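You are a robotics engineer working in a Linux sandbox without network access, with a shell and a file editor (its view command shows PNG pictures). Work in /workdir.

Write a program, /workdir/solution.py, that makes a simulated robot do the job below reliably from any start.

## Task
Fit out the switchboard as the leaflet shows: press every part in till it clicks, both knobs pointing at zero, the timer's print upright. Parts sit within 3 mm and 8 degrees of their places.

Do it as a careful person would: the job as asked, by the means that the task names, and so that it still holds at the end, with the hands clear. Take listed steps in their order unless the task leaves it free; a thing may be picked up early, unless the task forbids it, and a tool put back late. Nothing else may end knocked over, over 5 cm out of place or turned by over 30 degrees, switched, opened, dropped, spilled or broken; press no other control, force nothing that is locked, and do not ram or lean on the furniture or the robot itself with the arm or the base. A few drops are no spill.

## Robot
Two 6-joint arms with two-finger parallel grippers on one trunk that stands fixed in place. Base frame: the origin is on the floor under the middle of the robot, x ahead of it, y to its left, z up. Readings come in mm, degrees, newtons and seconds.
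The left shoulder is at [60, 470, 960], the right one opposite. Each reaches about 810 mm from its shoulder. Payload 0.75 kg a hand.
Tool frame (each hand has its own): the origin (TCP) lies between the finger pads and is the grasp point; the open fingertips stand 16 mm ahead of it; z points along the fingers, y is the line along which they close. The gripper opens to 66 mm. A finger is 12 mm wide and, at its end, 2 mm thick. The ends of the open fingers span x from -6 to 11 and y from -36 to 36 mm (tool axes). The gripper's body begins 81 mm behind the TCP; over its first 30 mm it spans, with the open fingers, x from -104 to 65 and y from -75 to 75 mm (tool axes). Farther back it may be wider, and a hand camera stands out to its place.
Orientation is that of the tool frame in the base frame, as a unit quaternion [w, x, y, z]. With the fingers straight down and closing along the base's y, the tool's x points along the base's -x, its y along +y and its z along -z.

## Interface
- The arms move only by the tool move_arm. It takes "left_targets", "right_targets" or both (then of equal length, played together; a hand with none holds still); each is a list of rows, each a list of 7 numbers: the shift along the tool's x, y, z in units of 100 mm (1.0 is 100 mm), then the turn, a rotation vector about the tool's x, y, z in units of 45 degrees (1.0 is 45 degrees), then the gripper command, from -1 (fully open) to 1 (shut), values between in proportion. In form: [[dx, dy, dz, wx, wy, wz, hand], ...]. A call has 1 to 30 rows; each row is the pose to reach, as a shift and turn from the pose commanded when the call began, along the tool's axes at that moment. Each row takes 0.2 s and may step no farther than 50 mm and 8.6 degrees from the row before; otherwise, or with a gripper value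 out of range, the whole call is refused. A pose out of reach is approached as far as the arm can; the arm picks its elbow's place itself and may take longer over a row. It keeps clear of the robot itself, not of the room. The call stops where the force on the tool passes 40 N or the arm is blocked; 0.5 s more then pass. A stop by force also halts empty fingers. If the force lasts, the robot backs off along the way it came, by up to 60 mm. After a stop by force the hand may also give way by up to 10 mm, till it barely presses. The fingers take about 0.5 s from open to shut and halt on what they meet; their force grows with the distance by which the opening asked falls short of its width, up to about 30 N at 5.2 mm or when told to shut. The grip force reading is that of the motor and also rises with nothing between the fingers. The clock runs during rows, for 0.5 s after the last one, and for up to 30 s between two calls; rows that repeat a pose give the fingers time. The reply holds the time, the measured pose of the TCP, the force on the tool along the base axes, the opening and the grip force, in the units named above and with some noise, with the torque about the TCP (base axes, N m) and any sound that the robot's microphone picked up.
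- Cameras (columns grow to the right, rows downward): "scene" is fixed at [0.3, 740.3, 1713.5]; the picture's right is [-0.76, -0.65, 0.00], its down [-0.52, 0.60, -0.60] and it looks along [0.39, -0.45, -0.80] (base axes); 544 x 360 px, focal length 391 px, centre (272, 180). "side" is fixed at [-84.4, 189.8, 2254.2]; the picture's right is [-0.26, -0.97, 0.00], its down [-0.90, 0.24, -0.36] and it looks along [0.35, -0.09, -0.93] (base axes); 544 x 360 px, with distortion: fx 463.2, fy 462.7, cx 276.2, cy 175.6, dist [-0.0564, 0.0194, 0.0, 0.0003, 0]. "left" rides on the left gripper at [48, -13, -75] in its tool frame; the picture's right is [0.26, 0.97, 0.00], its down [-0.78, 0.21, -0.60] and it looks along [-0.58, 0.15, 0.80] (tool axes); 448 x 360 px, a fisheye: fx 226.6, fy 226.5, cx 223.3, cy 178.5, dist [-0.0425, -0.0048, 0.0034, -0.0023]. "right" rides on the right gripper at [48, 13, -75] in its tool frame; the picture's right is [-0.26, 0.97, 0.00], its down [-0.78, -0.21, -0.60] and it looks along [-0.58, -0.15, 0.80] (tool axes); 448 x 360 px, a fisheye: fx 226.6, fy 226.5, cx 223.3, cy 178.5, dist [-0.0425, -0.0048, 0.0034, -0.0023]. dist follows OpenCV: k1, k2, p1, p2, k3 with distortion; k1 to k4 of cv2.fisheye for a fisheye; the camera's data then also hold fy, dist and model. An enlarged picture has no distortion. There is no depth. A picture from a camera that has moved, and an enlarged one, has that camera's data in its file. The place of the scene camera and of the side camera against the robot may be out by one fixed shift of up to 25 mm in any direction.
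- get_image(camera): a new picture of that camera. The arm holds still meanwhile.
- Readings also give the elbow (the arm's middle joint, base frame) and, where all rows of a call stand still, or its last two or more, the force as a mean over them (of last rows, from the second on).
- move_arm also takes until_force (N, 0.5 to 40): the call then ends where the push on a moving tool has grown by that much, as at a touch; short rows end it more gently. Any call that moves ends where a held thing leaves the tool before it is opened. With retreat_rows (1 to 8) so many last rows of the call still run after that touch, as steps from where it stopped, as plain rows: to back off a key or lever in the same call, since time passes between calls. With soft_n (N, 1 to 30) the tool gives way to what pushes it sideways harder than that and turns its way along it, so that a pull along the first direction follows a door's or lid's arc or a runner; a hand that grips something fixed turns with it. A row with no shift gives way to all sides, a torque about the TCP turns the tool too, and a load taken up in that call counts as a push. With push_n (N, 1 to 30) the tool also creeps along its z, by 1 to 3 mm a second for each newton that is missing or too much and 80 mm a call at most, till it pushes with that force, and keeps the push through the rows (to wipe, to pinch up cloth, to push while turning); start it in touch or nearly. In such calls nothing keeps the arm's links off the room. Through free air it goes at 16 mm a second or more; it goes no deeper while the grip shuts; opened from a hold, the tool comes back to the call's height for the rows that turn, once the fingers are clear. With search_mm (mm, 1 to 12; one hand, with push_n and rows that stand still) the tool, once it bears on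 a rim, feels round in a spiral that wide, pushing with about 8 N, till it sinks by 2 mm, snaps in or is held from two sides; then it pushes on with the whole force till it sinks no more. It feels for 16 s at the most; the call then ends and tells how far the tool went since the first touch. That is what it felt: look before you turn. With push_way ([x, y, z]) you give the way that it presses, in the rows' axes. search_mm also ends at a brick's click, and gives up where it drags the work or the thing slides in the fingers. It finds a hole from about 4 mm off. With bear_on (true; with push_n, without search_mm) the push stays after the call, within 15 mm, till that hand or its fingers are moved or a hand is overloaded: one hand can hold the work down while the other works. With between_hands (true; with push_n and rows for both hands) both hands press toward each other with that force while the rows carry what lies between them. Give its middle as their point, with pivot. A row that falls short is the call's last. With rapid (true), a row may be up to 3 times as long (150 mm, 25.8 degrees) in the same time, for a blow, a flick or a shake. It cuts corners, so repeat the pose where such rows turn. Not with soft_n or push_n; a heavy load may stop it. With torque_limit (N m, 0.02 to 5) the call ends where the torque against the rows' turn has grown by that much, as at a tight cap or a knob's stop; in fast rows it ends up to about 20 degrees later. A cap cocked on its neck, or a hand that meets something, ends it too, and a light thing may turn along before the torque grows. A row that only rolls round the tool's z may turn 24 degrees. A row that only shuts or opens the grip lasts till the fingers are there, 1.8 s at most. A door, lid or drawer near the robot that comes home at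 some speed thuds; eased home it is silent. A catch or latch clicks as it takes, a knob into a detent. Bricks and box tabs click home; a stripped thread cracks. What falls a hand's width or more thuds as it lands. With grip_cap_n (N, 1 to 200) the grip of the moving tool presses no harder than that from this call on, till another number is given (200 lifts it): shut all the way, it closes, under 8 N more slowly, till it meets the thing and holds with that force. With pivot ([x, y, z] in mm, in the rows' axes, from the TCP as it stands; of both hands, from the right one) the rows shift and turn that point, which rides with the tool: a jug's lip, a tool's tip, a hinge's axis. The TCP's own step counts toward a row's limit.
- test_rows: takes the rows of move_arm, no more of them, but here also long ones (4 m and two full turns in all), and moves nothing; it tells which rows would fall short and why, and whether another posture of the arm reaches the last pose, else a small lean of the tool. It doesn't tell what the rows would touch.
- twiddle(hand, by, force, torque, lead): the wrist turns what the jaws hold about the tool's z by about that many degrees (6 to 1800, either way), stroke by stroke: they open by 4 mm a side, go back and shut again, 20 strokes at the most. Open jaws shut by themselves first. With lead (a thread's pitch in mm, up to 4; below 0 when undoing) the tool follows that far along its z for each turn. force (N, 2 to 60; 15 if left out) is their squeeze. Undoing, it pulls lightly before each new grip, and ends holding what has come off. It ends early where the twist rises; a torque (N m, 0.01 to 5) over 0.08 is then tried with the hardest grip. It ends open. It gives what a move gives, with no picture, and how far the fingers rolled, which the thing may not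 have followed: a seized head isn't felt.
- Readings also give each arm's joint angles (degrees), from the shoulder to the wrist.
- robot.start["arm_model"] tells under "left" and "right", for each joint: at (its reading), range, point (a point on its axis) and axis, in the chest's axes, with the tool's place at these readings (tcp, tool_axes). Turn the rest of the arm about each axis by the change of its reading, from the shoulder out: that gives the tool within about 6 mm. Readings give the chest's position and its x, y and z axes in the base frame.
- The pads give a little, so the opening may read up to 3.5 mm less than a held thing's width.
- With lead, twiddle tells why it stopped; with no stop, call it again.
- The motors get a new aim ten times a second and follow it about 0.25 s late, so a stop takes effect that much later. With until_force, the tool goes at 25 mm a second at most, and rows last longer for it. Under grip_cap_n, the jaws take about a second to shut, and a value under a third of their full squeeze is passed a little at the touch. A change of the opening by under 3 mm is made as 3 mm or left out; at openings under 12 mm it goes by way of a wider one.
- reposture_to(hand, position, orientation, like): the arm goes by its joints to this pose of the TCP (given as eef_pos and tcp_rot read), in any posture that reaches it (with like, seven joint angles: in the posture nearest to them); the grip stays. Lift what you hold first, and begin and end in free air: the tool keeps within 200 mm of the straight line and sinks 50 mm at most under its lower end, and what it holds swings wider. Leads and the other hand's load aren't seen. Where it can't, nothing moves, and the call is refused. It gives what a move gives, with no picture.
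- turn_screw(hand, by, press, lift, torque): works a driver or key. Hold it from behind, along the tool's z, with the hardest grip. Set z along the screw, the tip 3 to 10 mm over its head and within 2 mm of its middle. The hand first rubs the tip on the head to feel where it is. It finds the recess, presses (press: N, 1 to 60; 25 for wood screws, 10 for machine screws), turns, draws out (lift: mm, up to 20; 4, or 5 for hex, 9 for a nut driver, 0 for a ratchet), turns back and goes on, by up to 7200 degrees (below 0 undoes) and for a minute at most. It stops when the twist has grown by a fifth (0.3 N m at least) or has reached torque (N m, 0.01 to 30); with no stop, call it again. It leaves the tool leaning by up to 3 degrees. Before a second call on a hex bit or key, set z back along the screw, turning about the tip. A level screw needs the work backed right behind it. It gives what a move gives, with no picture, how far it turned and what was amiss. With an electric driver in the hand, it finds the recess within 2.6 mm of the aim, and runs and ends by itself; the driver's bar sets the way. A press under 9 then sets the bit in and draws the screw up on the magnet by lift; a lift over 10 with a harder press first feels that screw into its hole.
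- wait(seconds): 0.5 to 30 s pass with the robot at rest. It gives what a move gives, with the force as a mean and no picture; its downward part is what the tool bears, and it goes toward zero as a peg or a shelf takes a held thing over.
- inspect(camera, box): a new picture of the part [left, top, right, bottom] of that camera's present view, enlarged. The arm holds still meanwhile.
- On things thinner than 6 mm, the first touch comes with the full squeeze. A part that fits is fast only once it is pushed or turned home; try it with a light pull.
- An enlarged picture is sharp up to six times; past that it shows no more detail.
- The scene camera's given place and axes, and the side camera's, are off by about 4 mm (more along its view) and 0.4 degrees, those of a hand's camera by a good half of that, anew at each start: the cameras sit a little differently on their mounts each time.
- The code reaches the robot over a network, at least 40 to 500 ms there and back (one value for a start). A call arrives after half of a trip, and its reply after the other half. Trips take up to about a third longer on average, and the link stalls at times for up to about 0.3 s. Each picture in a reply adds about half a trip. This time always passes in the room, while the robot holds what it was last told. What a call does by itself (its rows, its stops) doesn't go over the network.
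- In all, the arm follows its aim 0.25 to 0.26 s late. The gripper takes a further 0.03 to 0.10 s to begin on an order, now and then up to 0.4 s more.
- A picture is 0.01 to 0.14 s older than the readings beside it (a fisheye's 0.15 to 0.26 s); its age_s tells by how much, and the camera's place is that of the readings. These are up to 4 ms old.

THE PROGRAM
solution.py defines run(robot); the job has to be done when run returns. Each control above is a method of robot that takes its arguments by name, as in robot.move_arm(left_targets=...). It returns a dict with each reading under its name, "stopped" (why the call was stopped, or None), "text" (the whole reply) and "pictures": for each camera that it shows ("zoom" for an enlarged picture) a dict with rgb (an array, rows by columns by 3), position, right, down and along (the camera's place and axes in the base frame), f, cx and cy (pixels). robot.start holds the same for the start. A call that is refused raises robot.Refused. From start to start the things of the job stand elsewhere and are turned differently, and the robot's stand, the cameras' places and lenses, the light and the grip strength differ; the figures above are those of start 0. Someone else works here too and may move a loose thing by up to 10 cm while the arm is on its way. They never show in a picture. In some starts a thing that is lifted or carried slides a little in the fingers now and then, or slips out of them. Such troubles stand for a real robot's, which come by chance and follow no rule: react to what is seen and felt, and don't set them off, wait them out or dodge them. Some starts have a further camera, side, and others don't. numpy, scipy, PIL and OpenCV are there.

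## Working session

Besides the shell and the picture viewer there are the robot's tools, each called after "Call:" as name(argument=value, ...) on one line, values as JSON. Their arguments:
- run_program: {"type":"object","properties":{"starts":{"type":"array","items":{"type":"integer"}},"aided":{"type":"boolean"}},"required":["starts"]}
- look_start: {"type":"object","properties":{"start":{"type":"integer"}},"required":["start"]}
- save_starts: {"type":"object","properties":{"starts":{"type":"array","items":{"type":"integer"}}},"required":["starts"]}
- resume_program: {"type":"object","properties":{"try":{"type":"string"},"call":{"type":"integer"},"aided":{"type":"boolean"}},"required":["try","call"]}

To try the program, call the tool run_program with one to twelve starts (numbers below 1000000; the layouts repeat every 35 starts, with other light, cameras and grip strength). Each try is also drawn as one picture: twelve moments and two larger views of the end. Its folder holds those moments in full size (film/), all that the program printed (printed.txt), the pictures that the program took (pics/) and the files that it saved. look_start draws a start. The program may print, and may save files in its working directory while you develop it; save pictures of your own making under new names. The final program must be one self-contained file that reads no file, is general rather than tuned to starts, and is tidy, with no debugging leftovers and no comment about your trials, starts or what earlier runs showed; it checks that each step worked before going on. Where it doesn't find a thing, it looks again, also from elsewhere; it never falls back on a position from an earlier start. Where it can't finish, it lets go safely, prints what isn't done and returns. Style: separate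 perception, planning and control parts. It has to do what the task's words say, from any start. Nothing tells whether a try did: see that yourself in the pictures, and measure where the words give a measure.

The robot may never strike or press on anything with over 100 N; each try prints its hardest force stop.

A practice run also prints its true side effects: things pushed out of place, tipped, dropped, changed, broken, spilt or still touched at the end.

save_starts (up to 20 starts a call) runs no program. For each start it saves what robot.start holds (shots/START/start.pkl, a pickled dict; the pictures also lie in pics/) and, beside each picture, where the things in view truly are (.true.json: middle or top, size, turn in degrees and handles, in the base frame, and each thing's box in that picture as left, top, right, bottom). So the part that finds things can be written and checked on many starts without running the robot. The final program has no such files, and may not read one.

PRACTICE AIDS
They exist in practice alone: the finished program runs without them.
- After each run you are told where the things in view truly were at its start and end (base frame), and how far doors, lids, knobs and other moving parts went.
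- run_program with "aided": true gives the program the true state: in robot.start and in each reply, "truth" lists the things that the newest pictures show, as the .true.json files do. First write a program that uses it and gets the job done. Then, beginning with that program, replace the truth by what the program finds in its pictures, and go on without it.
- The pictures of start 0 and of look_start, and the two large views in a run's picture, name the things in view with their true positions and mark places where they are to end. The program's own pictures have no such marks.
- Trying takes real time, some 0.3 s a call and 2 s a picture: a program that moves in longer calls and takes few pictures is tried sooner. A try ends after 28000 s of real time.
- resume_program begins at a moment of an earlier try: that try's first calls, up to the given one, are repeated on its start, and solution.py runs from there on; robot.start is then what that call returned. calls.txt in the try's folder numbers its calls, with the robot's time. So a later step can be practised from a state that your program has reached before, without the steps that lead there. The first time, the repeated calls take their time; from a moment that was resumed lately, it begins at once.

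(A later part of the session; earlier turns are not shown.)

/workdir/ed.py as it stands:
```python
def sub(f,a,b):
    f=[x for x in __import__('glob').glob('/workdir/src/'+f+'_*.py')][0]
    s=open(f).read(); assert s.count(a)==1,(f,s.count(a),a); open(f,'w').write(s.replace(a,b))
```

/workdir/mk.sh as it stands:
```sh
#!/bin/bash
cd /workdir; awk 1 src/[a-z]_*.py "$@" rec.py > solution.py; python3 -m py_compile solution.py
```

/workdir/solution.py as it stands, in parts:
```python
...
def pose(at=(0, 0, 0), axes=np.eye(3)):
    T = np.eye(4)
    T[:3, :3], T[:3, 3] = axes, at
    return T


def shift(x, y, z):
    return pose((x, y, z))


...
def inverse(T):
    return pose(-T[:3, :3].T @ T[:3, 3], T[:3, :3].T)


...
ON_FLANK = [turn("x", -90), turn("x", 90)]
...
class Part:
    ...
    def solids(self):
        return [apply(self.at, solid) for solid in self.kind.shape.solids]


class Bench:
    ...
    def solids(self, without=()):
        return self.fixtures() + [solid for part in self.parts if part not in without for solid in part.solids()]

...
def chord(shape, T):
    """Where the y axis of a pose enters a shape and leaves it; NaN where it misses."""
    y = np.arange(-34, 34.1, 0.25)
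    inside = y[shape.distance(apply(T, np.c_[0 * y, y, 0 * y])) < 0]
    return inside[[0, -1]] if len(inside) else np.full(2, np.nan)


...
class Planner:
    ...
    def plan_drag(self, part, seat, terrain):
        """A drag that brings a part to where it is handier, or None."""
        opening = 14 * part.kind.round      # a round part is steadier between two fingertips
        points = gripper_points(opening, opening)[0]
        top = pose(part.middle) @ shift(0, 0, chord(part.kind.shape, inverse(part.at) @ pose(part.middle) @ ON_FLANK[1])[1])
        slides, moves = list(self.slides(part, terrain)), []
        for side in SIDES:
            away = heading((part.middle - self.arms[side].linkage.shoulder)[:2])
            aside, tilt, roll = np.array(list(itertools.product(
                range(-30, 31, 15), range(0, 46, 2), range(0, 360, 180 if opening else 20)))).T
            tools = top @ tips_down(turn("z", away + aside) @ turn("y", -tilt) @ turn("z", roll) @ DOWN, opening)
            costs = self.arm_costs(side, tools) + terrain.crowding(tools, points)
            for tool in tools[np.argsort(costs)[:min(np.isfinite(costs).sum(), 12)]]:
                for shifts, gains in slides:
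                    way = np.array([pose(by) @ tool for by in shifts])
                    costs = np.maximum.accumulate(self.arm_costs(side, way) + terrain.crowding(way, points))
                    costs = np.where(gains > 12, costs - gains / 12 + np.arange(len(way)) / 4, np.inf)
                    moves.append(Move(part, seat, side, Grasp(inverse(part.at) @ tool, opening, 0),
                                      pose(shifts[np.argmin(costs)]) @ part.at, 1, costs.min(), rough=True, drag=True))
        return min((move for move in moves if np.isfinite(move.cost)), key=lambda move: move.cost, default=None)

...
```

```bash
cd /workdir && cat src/i_skills.py
```

```text
# ======================================================================================
# Control: the skills that the job is made of.
# ======================================================================================

class Fitter:
    """Both arms at the bench: one works while the other rests."""

    # Where a hand looks over the table from: x, y outward, z, and its lean forward
    LOOKOUTS = ((400, 60, 1050, 25), (350, 60, 1030, -5), (370, 300, 1050, 0), (480, 300, 1050, 18))
    RUBS = ((-1.2, 2), (-3, 3), (-4, 4), (-2, 3))    # where each search for a seat's mouth starts, and its half width
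    HELD_PUSHES = (12, 16, 20, 23)      # newtons; under more, a part would slide in the fingers
    TOP_PUSHES = (16, 22, 26, 30, 33, 38, 44, 50)

    def __init__(self, robot):
        self.arms = {side: Arm(robot, side) for side in SIDES}
        self.calibration = Calibration({side: arm.linkage for side, arm in self.arms.items()},
                                       {side: arm.given_mount for side, arm in self.arms.items()})
        for arm in self.arms.values():
            arm.calibration = self.calibration
        self.bench = Bench(self.calibration)
        self.planner = Planner(self.arms, self.bench)
        self.busy = self.goal = None        # the arm at work, and the pose that it is making for

    def terrain(self, *without):
        return Terrain(self.bench.solids(without))

    def rest(self):
        if self.busy:
            self.busy.set_opening(FULL_OPENING)
            self.travel(self.busy, self.busy.rest)
            self.busy = None

    def travel(self, arm, q):
        """Bring an arm to some joint angles, clear of everything on the table."""
        if arm is not self.busy:
            self.rest()
            self.busy = arm
        load = apply(arm.hold, arm.load.kind.shape.corners) if arm.load else ()
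        opening = max(arm.opening, (1 - arm.grip) / 2 * FULL_OPENING)
        way = self.planner.route(arm.side, arm.q, q, self.terrain(arm.load), opening, load)
        if way is None:
            raise Trouble("no free way")
        arm.play([point - arm.lag(point, 0) for point in way + [q]])
        if arm.astray or abs(arm.q - q).max() > 2:
            print("      travel miss", arm.q - q)  #DBG
            arm.reset(q - arm.lag(q, 0))

    def hover(self, arm, tool):
        self.goal = (arm.side, tool)
        self.travel(arm, arm.joints_for(shift(0, 0, HOVER) @ tool))

    # ---- Looking

    def calibrate(self, arm):
        """Find the board with an arm's camera, and the arm's errors from how it sees the board in many postures."""
        for x, y in ((370, 110), (350, 250), (400, -30)):
            self.rest()
            self.busy = arm
            q = arm.joints_for(shift(x, arm.outward * y, 1040) @ turn("y", -5) @ DOWN)
            arm.play([q, q])
            sight = arm.look()
            T, support, spread = search_board(*sight, lean=4)
            print(arm.side, "board %.2f" % support, T[:3, 3])  #DBG
            if support > 0.33:
                break
        else:
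            raise Trouble("the board isn't in sight")
        self.calibration.add(arm.side, arm.q, inverse(sight[1]) @ T, spread)
        supports = []  #DBG
        for q in self.planner.calibration_poses(arm, self.terrain(), 7):
            self.travel(arm, q)
            sight = arm.look()
            T, support, spread = fit_shape([sight], BOARD, self.bench.board, (8, 8, 8, 2, 2, 2), (14, 9, 5, 3, 2))
            supports.append(support)  #DBG
            if support > 0.45:
                self.calibration.add(arm.side, arm.q, inverse(sight[1]) @ T, spread)
        print("   ", np.array(supports), self.calibration._arm(arm.side)[:6], self.calibration.values[2])  #DBG

    def overlook(self, arm, aside=0.0):
        """Sights of the table from an arm's lookouts."""
        sights = []
        for x, y, z, lean in self.LOOKOUTS:
            tool = shift(x, arm.outward * (y + aside) + self.bench.board[1, 3] / 2, z) @ turn("y", -lean) @ DOWN
            q, cost = self.planner.free_poses(arm, tool[None], self.terrain(), 3)
            if np.isfinite(cost[0]):
                arm.set_opening(FULL_OPENING)
                self.travel(arm, q[0])
                sights.append(arm.look())
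        return sights

    def study(self, kind, point):
        """The part of that kind near a point, from close looks, or None if there is none."""
        part, facing, eyes, doubt = None, None, [], 1.0
        for _ in range(4):
            viewpoint = self.planner.viewpoint(point, self.terrain(), eyes, facing)
            if viewpoint is None:
                break
            arm, q = viewpoint
            arm.set_opening(FULL_OPENING)
            self.travel(arm, q)
            sight = arm.look(point, kind.radius + 35)
            eyes.append(sight[1][:3, 3])
            T, quality = Closeup(sight, self.bench, kind, point).locate()
            dbg_save("study %s %.2f" % (kind.name, quality), sight, (kind.shape, T))  #DBG
            print("  study", kind.name, arm.side, point, "%.2f" % quality, dbg_error(kind, T), marks_show(sight, kind, T))  #DBG
            if quality > 0.55:
                part = Part(kind, grounded(kind, T), doubtful=not marks_show(sight, kind, T))
                point, facing, doubt = part.middle, T[:3, 2], 0.0
                if not part.doubtful:
                    break
            else:
                facing, doubt = None, doubt + (1.0 if quality < 0.35 else 0.4)
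                if doubt >= 2:
                    return None
        return part

    def see_loose(self, arm, part):
        """The pose of a part on the table, as a hand over it sees it."""
        closeup = Closeup(arm.look(part.middle, part.kind.radius + 25), self.bench, part.kind, part.middle)
        guesses = [part.at] + closeup.guesses(settled_attitudes(part.kind, part.at))
        T, quality = max(map(closeup.fit, guesses), key=lambda fit: fit[1])
        dbg_save("pick %.2f" % quality, closeup.sight, (part.kind.shape, T))  #DBG
        print("    see %.2f" % quality, (T - part.at)[:3, 3], "%.1f" % gap(T, part.at)[1], dbg_error(part.kind, T))  #DBG
        if quality < 0.45:
            raise Trouble("the part isn't where it was")
        return T

    def see_load(self, arm):
        """Measure how the part lies in the fingers; gives the sight."""
        kind, mount, before = arm.load.kind, self.calibration.mount(arm.side), arm.hold
        sight = arm.look(apply(arm.tool @ arm.hold, kind.middle - (0, 0, 6)), kind.radius + 18)
        in_hand = (sight[0], mount, finger_cover(mount, arm.opening + 1.6, 0))
        if arm.likeness is None:
            arm.likeness = Likeness(in_hand, kind, arm.hold)
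            arm.hold, support = arm.likeness.hold, arm.likeness.support
        else:
            arm.hold, support = arm.likeness.track(in_hand)
        if kind is KNOB:
            arm.hold = arm.hold @ turn("z", read_pointer(in_hand, arm.hold) or 0)
        dbg_save("held %.2f" % support, sight, (kind.shape, arm.tool @ arm.hold))  #DBG
        print("    held %.1f %.2f" % (arm.opening, support), pose_step(inverse(before) @ arm.hold))  #DBG
        if support < 0.35:
            raise Trouble("the part isn't held as it should be")
        return sight

    def see_board(self, sights, guess, kind, at):
        """The board's pose as it shows in some sights, in which a part hides some of it."""
        T, support, _ = fit_shape([covered_by(sight, kind.shape, at) for sight in sights], BOARD, guess,
                                  (3, 3, 3, 1, 1, 1), (8, 5, 3, 2))
        print("    board %.2f" % support, pose_step(inverse(guess) @ T))  #DBG
        return T if support > 0.35 else guess

    def see_seated(self, arm, part):
        """A plugged part's seat as a hand over it sees it, and how far the part is from home (None if unseen)."""
        board, kind = self.bench.board, part.kind
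        sights = [arm.look(), arm.look(apply(board @ part.seat, kind.middle), kind.radius + 20)]
        goal = self.see_board(sights, board, kind, board @ part.seat) @ part.seat
        T, support = fit_seated(sights[1], kind, goal)
        dbg_save("seat %.2f" % support, sights[1], (kind.shape, T), (BOARD, goal @ inverse(part.seat)))  #DBG
        error = pose_step(inverse(goal) @ T)
        print("    seat %.2f" % support, error)  #DBG
        return goal, error if support > 0.45 and np.linalg.norm(error[:2]) < 4 else None

    # ---- Handling

    def pick(self, move):
        """Take a part.  Where it isn't quite as it was thought to be, only that is noted, and False given."""
        arm, part, grasp = self.arms[move.side], move.part, move.grasp
        arm.set_opening(grasp.wide)
        self.hover(arm, part.at @ grasp.tool)
        if part.seat is None:
            T = self.see_loose(arm, part)
            distance, angle = gap(part.at, grounded(part.kind, T))
            part.at = grounded(part.kind, T)
            if distance > 12 or angle > 7:
                return False
        else:
            goal, error = self.see_seated(arm, part)
            T = shift(0, 0, part.kind.plug / 2 if error is None else error[2]) @ goal
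        take = T @ grasp.tool
        arm.approach(take, 18, 1.5)
        if arm.lower_on(take, 1):
            arm.servo(take, 1.5, 3)
        print("    at pick", arm.miss(take), arm.force)  #DBG
        if gap(arm.tool, take)[0] > 5:
            raise Trouble("the hand doesn't get to the part")
        self.grip(arm, move, T)
        arm.lift(HOVER)
        if arm.opening < 4:
            raise Trouble("the part has slipped out")
        if not move.rough:
            self.see_load(arm)
        return True

    def drag(self, move):
        """Drag a part along the table, for as long as the fingertips stay on its top."""
        arm, part, tips = self.arms[move.side], move.part, (2.5, 0, 16)
        arm.set_opening(FULL_OPENING)
        self.hover(arm, part.at @ move.grasp.tool)
        tool = pose(apply(self.see_loose(arm, part), part.kind.middle) - part.middle) @ part.at @ move.grasp.tool
        arm.move_fingers(move.grasp.width)
        arm.approach(tool, 6, 1.2)
        arm.lower_on(tool, -3)
        start, top = part.at, np.clip(arm.miss(tool, tips)[2], -1, 2)
        print("    on top", arm.miss(tool, tips), arm.force)  #DBG
        for moved in arm.draw(shift(0, 0, top) @ tool, tips, (move.put - start)[:3, 3], 5):
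            part.at = shift(*moved[:2], 0) @ start
            if abs(moved[2]) > 6:
                break
        arm.lift(HOVER)

    def grip(self, arm, move, at):
        """Shut the fingers on a part that is in that pose; they open again unless they have it as planned."""
        part, grasp = move.part, move.grasp
        arm.move_fingers(0)
        arm.load, arm.hold, arm.likeness = part, inverse(arm.tool) @ at, None
        arm.hold[1, 3] = inverse(grasp.tool)[1, 3]
        try:
            print("    width", arm.opening, grasp.width)  #DBG
            least, most = (-6, 14) if move.rough else (-3, 3)
            if not least < arm.opening + 1 - grasp.width < most:
                raise Trouble("the fingers didn't shut on the part")
            if not move.rough:
                self.see_load(arm)
        except Trouble:
            arm.load = None
            arm.move_fingers(grasp.wide)
            raise
        finally:
            part.seat = None

    def check_room(self, arm, move):
        """Make sure that the part is still well in the fingers, and that the hand has room where it is to go."""
        distance, angle = gap(inverse(arm.hold), move.grasp.tool)
        if distance > 3.5 or angle > 5:
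            print("    off plan %.1f %.1f" % (distance, angle))  #DBG
            cost = self.planner.put_costs(arm, [shift(0, 0, 1.5) @ move.put], self.terrain(arm.load))[0]
            if distance > 8 or angle > 16 or np.isinf(cost):
                raise Trouble("the part lies wrongly in the fingers")

    def carry(self, arm, move):
        """Bring the part in the hand over the place where it is to go."""
        if move.rough:
            self.hover(arm, move.put @ inverse(arm.hold))
            return
        self.check_room(arm, move)
        for _ in range(3):
            self.hover(arm, move.put @ inverse(arm.hold))
            self.see_load(arm)
            self.check_room(arm, move)
            if gap(arm.tool, shift(0, 0, HOVER) @ move.put @ inverse(arm.hold))[0] < 15:
                break

    def let_go(self, arm):
        arm.ease()
        arm.load.at = arm.tool @ arm.hold
        arm.move_fingers(arm.opening + 1 + 2 * RELEASE_ROOM)
        arm.load = None
        arm.lift(HOVER)

    def put_down(self, arm, place, anyhow=False):
        """Set the part in the hand down on the table, from over that place; with anyhow, wherever it comes to bear."""
        part, tool = arm.load, place @ inverse(arm.hold)
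        if arm.lower(tool, 11, stage=7 if anyhow else 14):
            arm.servo(shift(0, 0, 8) @ tool, 2)
            lag = arm.steady_lag(tool)
            for depth in range(2, 26, 2):
                arm.lower(tool, -depth, lag)
                print("    put", arm.miss(tool), arm.force)  #DBG
                if arm.miss(tool)[2] > 2.5 - depth:
                    break
        if arm.miss(tool)[2] > 6 and not anyhow:
            raise Trouble("something is in the way")
        self.let_go(arm)
        part.at = grounded(part.kind, part.at)

    def feel_in(self, arm, goal, start, width):
        """Set the part in the hand on the mouth of its seat, and rub it about there.  Tells whether it sank in."""
        kind = arm.load.kind
        tool, tip = shift(0, 0, kind.plug) @ goal @ inverse(arm.hold), apply(arm.hold, (0, 0, kind.bottom))
        top = 0.0
        for height in arm.rub(tool, tip, start, width):
            top = np.clip(height, top, 1.5)
            if height < -2.2:
                break
        for force, stir in ((5, 0), (kind.nudge, 0), (4, 3), (kind.nudge, 0), (4, 4), (kind.nudge, 0)):
            felt = arm.miss(tool, tip)
            if felt[2] > top - 0.9 or np.linalg.norm(felt[:2]) > 7:
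                break
            arm.bear(pose(felt) @ tool, tip, force, stir)
            print("    trial %d/%d" % (force, stir), arm.miss(tool, tip), arm.force)  #DBG
            if arm.clicked or arm.miss(tool, tip)[2] < top - kind.entry:
                return True
        return False

    def stands_in(self, arm, goal):
        """Whether the part in the hand has truly sunk into its seat, and not just turned in the fingers."""
        self.see_load(arm)
        kind, error = arm.load.kind, pose_step(inverse(goal) @ arm.tool @ arm.hold)
        print("    stands", error)  #DBG
        return error[2] < kind.plug - kind.entry + 1.6 and np.linalg.norm(error[3:5]) < 8

    def push(self, arm, tool, point, forces):
        """Press down toward a pose, harder and harder, till something clicks or the tool is well past that."""
        with contextlib.suppress(Trouble):
            for force in forces:
                if not arm.clicked and arm.miss(tool, point)[2] > -4:
                    arm.bear(tool, point, force)
                    print("    push %d" % force, arm.miss(tool, point), arm.force)  #DBG

    def plug_in(self, arm, move):
        """Plug the part in the hand into its seat, from over that, and let go of it."""
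        part, kind, board = arm.load, arm.load.kind, self.bench.board
        place = inverse(board) @ move.put
        for start, width in self.RUBS:
            if not arm.lower(board @ place @ inverse(arm.hold), kind.plug + 7):
                raise Trouble("something is in the way")
            sights = [self.see_load(arm), arm.look()]
            self.check_room(arm, move)
            board = self.see_board(sights, board, kind, arm.tool @ arm.hold)
            goal, arm.clicked = board @ place, False
            if self.feel_in(arm, goal, start, width) and (arm.clicked or self.stands_in(arm, goal)):
                tool, origin = goal @ inverse(arm.hold), arm.hold[:3, 3]
                self.push(arm, pose(arm.miss(tool, origin) * [1, 1, 0]) @ tool, origin, self.HELD_PUSHES)
                part.seat = move.seat
                self.let_go(arm)
                self.judge(arm, part)
                return
            arm.lift(22)
        raise Trouble("the part doesn't go in")

    def judge(self, arm, part):
        """Note whether a part that a hand has just left is home: it has clicked, and any marks point the right way."""
        part.at = self.bench.board @ part.seat
        if part.kind.period == 360:
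            error = self.see_seated(arm, part)[1]
            part.doubtful = error is not None and abs(error[5]) > 6
        part.home = arm.clicked and not part.doubtful

    def press_home(self, part):
        """Press on top of a part that is plugged in.  If it doesn't get home so, it has to come out again."""
        goal = self.bench.board @ part.seat
        press = self.planner.presses(apply(goal, (0, 0, part.kind.top)), self.terrain(part))
        if press is None:
            part.doubtful = True
            return
        arm, tool = press
        print("  press", arm.side, tool[:3, 2])  #DBG
        arm.set_opening(FULL_OPENING)
        self.hover(arm, tool)
        seen, error = self.see_seated(arm, part)
        tool, proud = seen @ inverse(goal) @ tool, part.kind.plug / 2 if error is None else max(error[2], 0)
        arm.move_fingers(0)
        arm.clicked, tips = False, (2.5, 0, 16)
        if arm.lower(tool, proud + 8):
            arm.servo(shift(0, 0, proud + 5) @ tool, 1.2)
            arm.lower_on(tool, proud - 2)
            self.push(arm, tool, tips, (8, 8))
            cocked = part.kind.round and arm.miss(tool, tips)[2] > 3.2      # a hard push would flip it off
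            self.push(arm, tool, tips, () if cocked else self.TOP_PUSHES)
        arm.lift(HOVER)
        arm.move_fingers(FULL_OPENING)
        self.judge(arm, part)
        part.doubtful = not part.home

    def free_hand(self):
        """Lift the working hand clear, and set down whatever it still holds; what is stuck fast is left where it is."""
        arm = self.busy
        last_place = arm.load and arm.tool @ arm.hold
        if arm.load and arm.load.seat is not None:
            self.let_go(arm)
        try:
            arm.lift(30)
        except Trouble:
            if arm.load and arm.opening > 1.5:
                self.let_go(arm)
        if arm.load and arm.opening <= 1.5:
            arm.load.at, arm.load = last_place, None
        if arm.load:
            place = self.planner.way_out(arm, self.terrain(arm.load))
            if place is None:
                raise Trouble("no place to put the part")
            self.hover(arm, place @ inverse(arm.hold))
            self.put_down(arm, place, anyhow=True)
```

```bash
cd /workdir && cat src/j_job.py rec.py
```

```text
# ======================================================================================
# The job.
# ======================================================================================

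class Job:
    """Finds the parts, and fits them in the leaflet's order."""

    def __init__(self, robot):
        self.fitter = Fitter(robot)
        self.bench, self.planner = self.fitter.bench, self.fitter.planner
        self.unfound = []       # the kinds that were still missing after the last search

    def open_seats(self):
        return [(kind, seat) for kind, seat in SEATS if not any(part.home and part.seat is seat for part in self.bench.parts)]

    def loose(self):
        return [part for part in self.bench.parts if part.seat is None]

    def missing(self):
        """The kinds of which not all parts have been found."""
        return [kind for kind in KINDS if sum(part.kind is kind for part in self.bench.parts)
                < sum(wanted is kind for wanted, _ in SEATS)]

    # ---- Keeping track of the parts

    def adopt(self, kind, point):
        """Take note of the part of that kind near a point, if there is one that isn't known yet."""
        part = self.fitter.study(kind, point)
        if part and self.bench.has_room_for(part):
            self.bench.parts.append(part)

    def recheck(self, part):
        self.bench.parts.remove(part)
        self.adopt(part.kind, apply(grounded(part.kind, part.at), part.kind.middle))

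    def search(self):
        """Look over the table for the leaflet and the parts that are missing; if need be, again from elsewhere."""
        fitter, bench = self.fitter, self.bench
        for aside in (0, 70, -60):
            arms = sorted(fitter.arms.values(), key=lambda arm: arm is not fitter.busy)
            sights = [sight for arm in arms for sight in fitter.overlook(arm, aside)]
            if bench.leaflet is None:
                leaflet, support = find_leaflet(sights, bench)
                print("leaflet %.2f" % support, leaflet[:3, 3], "board", bench.board[:3, 3])  #DBG
                bench.leaflet = leaflet if support > 0.4 else None
            spots = [spot for sight in sights for spot in spot_parts(whole_table(sight, bench), self.missing())]
            tried = []
            for _, kind, point in sorted(spots, key=lambda spot: -spot[0]):
                taken = [part.middle for part in bench.parts] + [at for other, at in tried if other is kind]
                if kind in self.missing() and all(np.linalg.norm((point - at)[:2]) > 25 for at in taken):
                    tried.append((kind, point))
                    self.adopt(kind, point)
            self.unfound = self.missing()
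            if not self.unfound:
                return

    # ---- Choosing moves

    def seat_for(self, part):
        return next(seat for kind, seat in self.open_seats() if kind is part.kind)

    def make_room(self, part):
        """A move that takes away a neighbour which keeps the hand from a part, or None."""
        near = [other for other in self.loose() if other is not part and np.linalg.norm(other.middle - part.middle) < 120]
        return self.next_move([other for other in near if np.isfinite(
            self.planner.take_costs(part, self.fitter.terrain(part, other))).any()], gently=True)

    def next_move(self, parts, seat=None, gently=False):
        """The best move toward a seat for any of some parts, or None; with no seat, a move to a free place."""
        def proper(part):
            return self.planner.plan(part, self.seat_for(part) if seat is None else seat, self.fitter.terrain(part),
                                     aside=seat is None or part.doubtful)

        def pinched(part, least_room=2):
            return self.planner.plan_pinch(part, self.seat_for(part), self.fitter.terrain(part), least_room)

        def dragged(part):
            return self.planner.plan_drag(part, seat, self.fitter.terrain(part)) if part.seat is None else None

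        last_resorts = (self.make_room, dragged, functools.partial(pinched, least_room=-3))
        for way in (proper, pinched) + (() if gently else last_resorts):
            moves = list(filter(None, map(way, parts)))
            if moves:
                return min(moves, key=lambda move: move.cost)
        return None

    # ---- Doing them

    def perform(self, move):
        fitter, part, arm = self.fitter, move.part, self.fitter.arms[move.side]
        print("==", part.kind.name, move.side, "stops", move.stops, "rough" * move.rough, "drag" * move.drag, "doubtful" * int(part.doubtful), "cost %.1f" % move.cost, "width %.0f" % move.grasp.width, "z", move.grasp.tool[:3, 2], "t=%d" % _CLOCK[0])  #DBG
        if move.drag:
            fitter.drag(move)
        elif fitter.pick(move):
            fitter.carry(arm, move)
            if not move.stops:
                fitter.plug_in(arm, move)
                return
            fitter.put_down(arm, move.put)
        else:
            return
        if move.rough or part.doubtful:
            self.recheck(part)

    def recover(self):
        """After a trouble: shun the pose that led to it, free the hand, and look again at the loose parts nearby."""
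        fitter, arm = self.fitter, self.fitter.busy
        if arm is None:
            return
        if fitter.goal:
            self.planner.shunned.append(fitter.goal)
        held, where = arm.load, arm.tool[:3, 3]
        fitter.free_hand()
        fitter.goal = None
        for part, (kind, seat) in itertools.product(self.loose(), self.open_seats()):
            goal = self.bench.board @ seat
            if part.kind is kind and np.linalg.norm((part.at - goal)[:2, 3]) < 10:
                part.seat, part.at = seat, goal
        for part in self.loose():
            if part is held or np.linalg.norm((part.middle - where)[:2]) < 130:
                self.recheck(part)

    def attempt(self, step, *arguments):
        """Take a step, and recover if it goes wrong.  Gives False where the step tells that it has nothing to do."""
        try:
            return step(*arguments)
        except Trouble as trouble:
            print("  TROUBLE", trouble, "c%d" % _CALLS[0])  #DBG
        for _ in range(3):
            try:  #DBG
                self.recover(); break  #DBG
            except Trouble as trouble:  #DBG
                print("  TROUBLE in recovery", trouble, "c%d" % _CALLS[0]); continue  #DBG
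            with contextlib.suppress(Trouble):
                self.recover()
                break
        return True

    def get_bearings(self):
        """Calibrate an arm that isn't calibrated yet, or else look for the parts."""
        fitter = self.fitter
        fitter.rest()
        for arm in fitter.arms.values():
            if arm.astray:
                arm.reset(arm.rest)
        for arm in fitter.arms.values():
            fitter.calibrate(arm)
        self.search()
        return False

    def clear_ahead(self):
        """Bring a part into the open that would be out of reach behind the fitted ones."""
        fitted = [solid for kind, seat in SEATS for solid in Part(kind, self.bench.board @ seat).solids()]
        terrain = Terrain(self.bench.fixtures() + fitted)
        if self.missing() != self.unfound:
            self.search()
        move = self.next_move([part for part in self.loose() if np.isinf(self.planner.take_costs(part, terrain)).all()])
        if move:
            self.perform(move)
        return move is not None

    def advance(self, kind, seat):
        """Make one move toward having a seat filled."""
        plugged = [part for part in self.bench.parts if part.seat is seat]
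        if plugged and plugged[0].home:
            return False
        if plugged and not plugged[0].doubtful:
            self.fitter.press_home(plugged[0])
            return True
        if self.missing() != self.unfound or kind in self.unfound:
            self.search()
        move = self.next_move(plugged or [part for part in self.loose() if part.kind is kind], seat)
        if move:
            move.rough |= bool(plugged)
            self.perform(move)
        return move is not None

    def persist(self, tries, step, *arguments):
        """Repeat a step till it has nothing more to do, or the tries are used up.  Tells which."""
        return not all(self.attempt(step, *arguments) for _ in range(tries))

    def do(self):
        if self.persist(2, self.get_bearings):
            self.persist(10, self.clear_ahead)
            for _ in range(2):
                for kind, seat in self.open_seats():
                    self.persist(12, self.advance, kind, seat)
        self.persist(3, self.fitter.rest)


def run(robot):
    job = Job(robot)
    job.do()
    for kind, _ in job.open_seats():
        print(f"Not done: a {kind.name} isn't fitted")


import pickle as _pk, time as _time, builtins as _bi, traceback as _tb
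np.set_printoptions(precision=1, suppress=True, linewidth=200)
_CLOCK=[0]; _TRUTH=[[]]; _D=[]; _N=[0]; _CALLS=[0]
class _Rec:
    def __init__(s,r): s._r=r; s.start=r.start; s.Refused=r.Refused; s.log=[]; _TRUTH[0]=r.start.get('truth',[])
    def __getattr__(s,n):
        def f(**k):
            _CALLS[0]+=1
            try: r=getattr(s._r,n)(**k)
            except s.Refused as e:
                s.log.append((n,'refused',k,str(e),0)); print('REFUSED',n,e); raise
            _CLOCK[0]=r.get('time_s',_CLOCK[0])
            if r.get('pictures'): _TRUTH[0]=r.get('truth',[])
            s.log.append((n,'',k,{a:b for a,b in r.items() if a!='pictures'},0)); return r
        return f
def dbg_error(kind,T):
    ts=[t for t in _TRUTH[0] if kind.name in t['name'].replace('lamp ','')]
    if not ts: return ''
    m=apply(T,kind.middle); t=min(ts,key=lambda t:np.linalg.norm(m-t['centre']))
    return 'err %s tilt %d/%d'%(m-t['centre'],np.degrees(np.arccos(np.clip(T[2,2],-1,1))),t['tilt'])
def dbg_save(name,sight,*things):
    view,cam,cov=sight
    im=np.ascontiguousarray((255*(view.rgb/255)**.7).astype(np.uint8))
    for sh,T in things:
        m=EdgeMatch(view,sh,inverse(cam)@T,3,cov)
        if m.count:
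            near=(m.strength*np.exp(-.5*m.offset**2)).max(1)
            for uv,n in zip(m.uv,near): cv2.circle(im,tuple(np.round(uv*16).astype(int)),14,(0,255,0) if n>.4 else (255,0,0),-1,cv2.LINE_AA,4)
    _N[0]+=1; cv2.putText(im,'%d %s'%(_N[0],name),(4,16),0,.55,(255,255,0),1,cv2.LINE_AA)
    cv2.imwrite('d%03d.jpg'%_N[0],im[...,::-1])
    a=_JOB[0].fitter.busy; b=_JOB[0].bench
    _D.append(dict(n=_N[0],name=name,pic=view._pic,cam=cam,mount=a.calibration.mount(a.side),opening=a.opening,T=[T for _,T in things],B=b.board,L=b.leaflet,truth=_TRUTH[0],call=_CALLS[0],tool=a.tool,hold=a.hold))
    _bi.print('[%d c%d]'%(_N[0],_CALLS[0]),end='',file=_OUT)
_vi=View.__init__
def _vinit(s,p): _vi(s,p); s._pic=p
View.__init__=_vinit
_JOB=[None]; _ji=Job.__init__
def _jinit(s,r): _JOB[0]=s; _ji(s,r)
Job.__init__=_jinit
_run=run
_OUT=open('out.txt','w')
def print(*a,**k): _bi.print(*a,file=_OUT,flush=True)
def run(robot):
    R=_Rec(robot); t0=_time.time()
    try: _run(R)
    except Exception: print(_tb.format_exc()); _bi.print('CRASH',_tb.format_exc()[-300:])
    finally:
        print('calls',_CALLS[0],'robot time',_CLOCK[0],'real %.0f'%(_time.time()-t0),'cpu %.0f'%_time.process_time())
        _pk.dump((R.start,R.log),open('log.pkl','wb')); _pk.dump(_D,open('D.pkl','wb'))
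```

```bash
cd /workdir && cat ed.py && cp -r src src_bak5 && python3 - <<'E'
from ed import sub
sub('g', """        top = pose(part.middle) @ shift(0, 0, chord(part.kind.shape, inverse(part.at) @ pose(part.middle) @ ON_FLANK[1])[1])
""", """        core = pose(part.solids()[part.kind.body[0]].mean(0))
        top = core @ shift(0, 0, chord(part.kind.shape, inverse(part.at) @ core @ ON_FLANK[1])[1])
""")
E
./mk.sh && wc -l solution.py
```

```text
def sub(f,a,b):
    f=[x for x in __import__('glob').glob('/workdir/src/'+f+'_*.py')][0]
    s=open(f).read(); assert s.count(a)==1,(f,s.count(a),a); open(f,'w').write(s.replace(a,b))
2361 solution.py
```

Call:
run_program(starts=[55,56,62,53,67,42], aided=true)

```text
start 55: the program ran to its end; ended at 1242 s after 686 calls; force stops 0; side effects: none; picture: runs/029_start55/film.png
truly, at the start (base frame, mm): porcelain fuse middle [310.0, 110.0, 752.0], turned 126.0 degrees; porcelain fuse middle [493.0, 326.0, 752.0], turned -10.0 degrees; small fuse middle [631.0, 234.0, 750.0], turned -95.0 degrees; relay middle [602.0, 7.0, 751.0], turned 134.0 degrees; relay middle [609.0, -231.0, 751.0], turned -168.0 degrees; timer middle [289.0, -272.0, 762.0], turned 68.0 degrees; red lamp lens middle [309.0, 331.0, 750.0], turned -49.0 degrees; yellow lamp lens middle [348.0, 387.0, 750.0], turned -64.0 degrees; green lamp lens middle [564.0, 159.0, 750.0], turned 31.0 degrees; heat knob middle [576.0, -285.0, 750.0], turned -111.0 degrees; heat knob middle [575.0, -350.0, 750.0], turned -17.0 degrees
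truly, at the end (base frame, mm): porcelain fuse middle [510.0, 20.0, 802.0], turned 90.0 degrees; porcelain fuse middle [510.0, 80.0, 802.0], turned 90.0 degrees; small fuse middle [510.0, -40.0, 802.0], turned 90.0 degrees; relay middle [510.0, -145.0, 808.0], turned 90.0 degrees; relay middle [510.0, -94.0, 808.0], turned -90.0 degrees; timer middle [410.0, -180.0, 811.0], turned -90.0 degrees; red lamp lens middle [405.0, 80.0, 795.0], turned 57.0 degrees; yellow lamp lens middle [405.0, 32.0, 795.0], turned 41.0 degrees; green lamp lens middle [405.0, -16.0, 795.0], turned 15.0 degrees; heat knob middle [405.0, -123.0, 793.0], turned -90.0 degrees; heat knob middle [405.0, -67.0, 793.0], turned -90.0 degrees

start 56: the program ran to its end; ended at 1192 s after 709 calls; force stops 0; side effects: none; picture: runs/029_start56/film.png
truly, at the start (base frame, mm): porcelain fuse middle [660.0, 373.0, 752.0], turned -12.0 degrees; porcelain fuse middle [300.0, 355.0, 752.0], turned 157.0 degrees; small fuse middle [298.0, 106.0, 750.0], turned 14.0 degrees; relay middle [293.0, -55.0, 751.0], turned -49.0 degrees; relay middle [533.0, -333.0, 751.0], turned 0.0 degrees; timer middle [380.0, -247.0, 762.0], turned -25.0 degrees; red lamp lens middle [374.0, 280.0, 750.0], turned 8.0 degrees; yellow lamp lens middle [480.0, 282.0, 750.0], turned 47.0 degrees; green lamp lens middle [610.0, 57.0, 750.0], turned -78.0 degrees; heat knob middle [466.0, -184.0, 750.0], turned 166.0 degrees; heat knob middle [534.0, -192.0, 750.0], turned 157.0 degrees
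truly, at the end (base frame, mm): porcelain fuse middle [510.0, 120.0, 802.0], turned 90.0 degrees; porcelain fuse middle [510.0, 180.0, 802.0], turned 90.0 degrees; small fuse middle [510.0, 60.0, 802.0], turned 90.0 degrees; relay middle [510.0, -45.0, 808.0], turned -90.0 degrees; relay middle [510.0, 5.0, 808.0], turned -90.0 degrees; timer middle [410.0, -80.0, 811.0], turned -90.0 degrees; red lamp lens middle [405.0, 180.0, 795.0], turned -97.0 degrees; yellow lamp lens middle [405.0, 132.0, 795.0], turned -179.0 degrees; green lamp lens middle [405.0, 84.0, 795.0], turned -93.0 degrees; heat knob middle [405.0, -23.0, 793.0], turned -89.0 degrees; heat knob middle [405.0, 33.0, 793.0], turned -90.0 degrees

start 62: the program ran to its end; ended at 1233 s after 831 calls; force stops 1, the hardest at 41 N; side effects: none; picture: runs/029_start62/film.png
truly, at the start (base frame, mm): porcelain fuse middle [439.0, 314.0, 752.0], turned -4.0 degrees; porcelain fuse middle [634.0, 300.0, 752.0], turned 101.0 degrees; small fuse middle [588.0, 201.0, 750.0], turned 137.0 degrees; relay middle [668.0, -132.0, 751.0], turned -10.0 degrees; relay middle [429.0, -395.0, 751.0], turned -30.0 degrees; timer middle [351.0, -254.0, 762.0], turned -174.0 degrees; red lamp lens middle [392.0, 210.0, 750.0], turned 55.0 degrees; yellow lamp lens middle [370.0, 406.0, 750.0], turned -104.0 degrees; green lamp lens middle [535.0, 340.0, 750.0], turned -154.0 degrees; heat knob middle [438.0, -315.0, 750.0], turned -119.0 degrees; heat knob middle [640.0, -374.0, 750.0], turned -9.0 degrees
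truly, at the end (base frame, mm): porcelain fuse middle [560.0, 71.0, 802.0], turned 90.0 degrees; porcelain fuse middle [560.0, 131.0, 802.0], turned 90.0 degrees; small fuse middle [560.0, 10.0, 802.0], turned 90.0 degrees; relay middle [560.0, -44.0, 808.0], turned -89.0 degrees; relay middle [560.0, -94.0, 808.0], turned -89.0 degrees; timer middle [460.0, -130.0, 811.0], turned -90.0 degrees; red lamp lens middle [455.0, 130.0, 795.0], turned -20.0 degrees; yellow lamp lens middle [455.0, 82.0, 795.0], turned 106.0 degrees; green lamp lens middle [455.0, 34.0, 795.0], turned -33.0 degrees; heat knob middle [455.0, -17.0, 793.0], turned -90.0 degrees; heat knob middle [455.0, -73.0, 793.0], turned -90.0 degrees

start 53: the program ran to its end; ended at 1051 s after 616 calls; force stops 0; side effects: none; picture: runs/029_start53/film.png
truly, at the start (base frame, mm): porcelain fuse middle [399.0, 238.0, 752.0], turned -19.0 degrees; porcelain fuse middle [655.0, 147.0, 752.0], turned 61.0 degrees; small fuse middle [480.0, 278.0, 750.0], turned 29.0 degrees; relay middle [408.0, -319.0, 751.0], turned 68.0 degrees; relay middle [430.0, -244.0, 751.0], turned -86.0 degrees; timer middle [504.0, -408.0, 762.0], turned -112.0 degrees; red lamp lens middle [531.0, 368.0, 750.0], turned -33.0 degrees; yellow lamp lens middle [355.0, 83.0, 750.0], turned 70.0 degrees; green lamp lens middle [385.0, 397.0, 750.0], turned -149.0 degrees; heat knob middle [653.0, -191.0, 750.0], turned -145.0 degrees; heat knob middle [599.0, -297.0, 750.0], turned -30.0 degrees
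truly, at the end (base frame, mm): porcelain fuse middle [560.0, 70.0, 802.0], turned 90.0 degrees; porcelain fuse middle [560.0, 130.0, 802.0], turned 90.0 degrees; small fuse middle [560.0, 11.0, 802.0], turned 90.0 degrees; relay middle [560.0, -94.0, 808.0], turned -90.0 degrees; relay middle [560.0, -45.0, 808.0], turned -90.0 degrees; timer middle [460.0, -130.0, 811.0], turned -90.0 degrees; red lamp lens middle [455.0, 130.0, 795.0], turned -47.0 degrees; yellow lamp lens middle [455.0, 82.0, 795.0], turned 12.0 degrees; green lamp lens middle [455.0, 34.0, 795.0], turned -43.0 degrees; heat knob middle [455.0, -73.0, 793.0], turned -91.0 degrees; heat knob middle [455.0, -17.0, 793.0], turned -90.0 degrees

start 67: the program ran to its end; ended at 1043 s after 575 calls; force stops 0; side effects: none; picture: runs/029_start67/film.png
truly, at the start (base frame, mm): porcelain fuse middle [295.0, 441.0, 752.0], turned -149.0 degrees; porcelain fuse middle [498.0, 434.0, 752.0], turned -52.0 degrees; small fuse middle [347.0, 361.0, 750.0], turned 50.0 degrees; relay middle [537.0, 15.0, 751.0], turned -110.0 degrees; relay middle [385.0, -182.0, 751.0], turned -12.0 degrees; timer middle [383.0, -285.0, 762.0], turned 23.0 degrees; red lamp lens middle [586.0, 230.0, 750.0], turned -141.0 degrees; yellow lamp lens middle [372.0, 435.0, 750.0], turned -13.0 degrees; green lamp lens middle [536.0, 311.0, 750.0], turned -66.0 degrees; heat knob middle [461.0, -193.0, 750.0], turned 129.0 degrees; heat knob middle [504.0, -307.0, 750.0], turned -84.0 degrees; switchboard leaflet middle [719.0, 114.0, 873.0], turned -91.0 degrees
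truly, at the end (base frame, mm): porcelain fuse middle [460.0, 171.0, 802.0], turned 90.0 degrees; porcelain fuse middle [460.0, 231.0, 802.0], turned 90.0 degrees; small fuse middle [460.0, 110.0, 802.0], turned 90.0 degrees; relay middle [460.0, 6.0, 808.0], turned 90.0 degrees; relay middle [460.0, 56.0, 808.0], turned -90.0 degrees; timer middle [360.0, -30.0, 811.0], turned -90.0 degrees; red lamp lens middle [355.0, 230.0, 795.0], turned 54.0 degrees; yellow lamp lens middle [355.0, 182.0, 795.0], turned 46.0 degrees; green lamp lens middle [355.0, 134.0, 795.0], turned -119.0 degrees; heat knob middle [355.0, 27.0, 793.0], turned -90.0 degrees; heat knob middle [355.0, 83.0, 793.0], turned -90.0 degrees
truly, parts that move: light switch rocker turns from -7 (shut) to 7 (open) degrees: 7 at the start, 7 to 7 on the way, 7 at the end

start 42: the program ran to its end; ended at 1134 s after 673 calls; force stops 0; side effects: none; picture: runs/029_start42/film.png
truly, at the start (base frame, mm): porcelain fuse middle [292.0, -71.0, 752.0], turned -150.0 degrees; porcelain fuse middle [371.0, 132.0, 752.0], turned -176.0 degrees; small fuse middle [303.0, 67.0, 750.0], turned 155.0 degrees; relay middle [619.0, -494.0, 751.0], turned -4.0 degrees; relay middle [614.0, -270.0, 751.0], turned 168.0 degrees; timer middle [321.0, -469.0, 762.0], turned 70.0 degrees; red lamp lens middle [610.0, 129.0, 750.0], turned 51.0 degrees; yellow lamp lens middle [598.0, 11.0, 750.0], turned -91.0 degrees; green lamp lens middle [448.0, 184.0, 750.0], turned -170.0 degrees; heat knob middle [399.0, -386.0, 750.0], turned 165.0 degrees; heat knob middle [399.0, -515.0, 750.0], turned 63.0 degrees
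truly, at the end (base frame, mm): porcelain fuse middle [510.0, -80.0, 802.0], turned -90.0 degrees; porcelain fuse middle [510.0, -19.0, 802.0], turned 90.0 degrees; small fuse middle [510.0, -140.0, 802.0], turned -90.0 degrees; relay middle [510.0, -195.0, 808.0], turned -90.0 degrees; relay middle [510.0, -245.0, 808.0], turned -90.0 degrees; timer middle [410.0, -280.0, 811.0], turned -90.0 degrees; red lamp lens middle [405.0, -20.0, 795.0], turned 4.0 degrees; yellow lamp lens middle [405.0, -68.0, 795.0], turned 47.0 degrees; green lamp lens middle [405.0, -116.0, 795.0], turned -106.0 degrees; heat knob middle [405.0, -223.0, 793.0], turned -91.0 degrees; heat knob middle [405.0, -167.0, 793.0], turned -90.0 degrees
```

```bash
cd /workdir && for d in runs/029_*; do echo "## $d"; grep -h "TROUBLE\|drag\|rough\|calls \|pop\|thud" $d/out.txt | cut -c1-150; done
```

```text
## runs/029_start42
== yellow lens left stops 1 rough   cost 9.2 width 22 z [ 0.3 -0.7 -0.6] t=192
  TROUBLE stopped in row 6 (right hand): the held thing left the tool; the commanded pose is now the measured one c153
      heard pop
calls 673 robot time 1134.2 real 693 cpu 86
## runs/029_start53
== porcelain fuse left stops 1 rough   cost 5.1 width 28 z [ 0.4  0.9 -0. ] t=188
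calls 616 robot time 1050.5 real 643 cpu 70
## runs/029_start55
== relay left stops 1 rough drag  cost 3.2 width 0 z [ 0.1  0.8 -0.6] t=211
== relay left stops 1 rough   cost 7.6 width 29 z [-0.   0.9 -0.5] t=271
calls 686 robot time 1241.8 real 724 cpu 100
## runs/029_start56
== green lens left stops 1 rough   cost 6.9 width 22 z [ 0.5 -0.2 -0.9] t=195
  TROUBLE the hand doesn't get to the part c99
== green lens left stops 1 rough   cost 8.2 width 22 z [ 0.5 -0.2 -0.9] t=238
  TROUBLE stopped in row 8 (left hand): the held thing left the tool; the commanded pose is now the measured one c168
      heard pop
calls 709 robot time 1191.5 real 714 cpu 89
## runs/029_start62
== relay right stops 1 rough   cost 4.3 width 29 z [-0.1  0.8  0.5] t=175
  TROUBLE stopped in row 3 (right hand): the force on the tool passed its limit at 41 N (the readings are from after the stop); the commanded pose is 
== red lens left stops 1 rough  doubtful cost 2.1 width 23 z [ 0.  0. -1.] t=739
== red lens left stops 1 rough  doubtful cost 2.1 width 23 z [ 0.  0. -1.] t=831
== red lens left stops 1 rough  doubtful cost 2.1 width 23 z [ 0.  0. -1.] t=922
      heard pop
calls 831 robot time 1232.7 real 777 cpu 88
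## runs/029_start67
== relay left stops 1 rough   cost 7.8 width 36 z [-0.3  0.9  0.2] t=177
calls 575 robot time 1042.7 real 634 cpu 78
```

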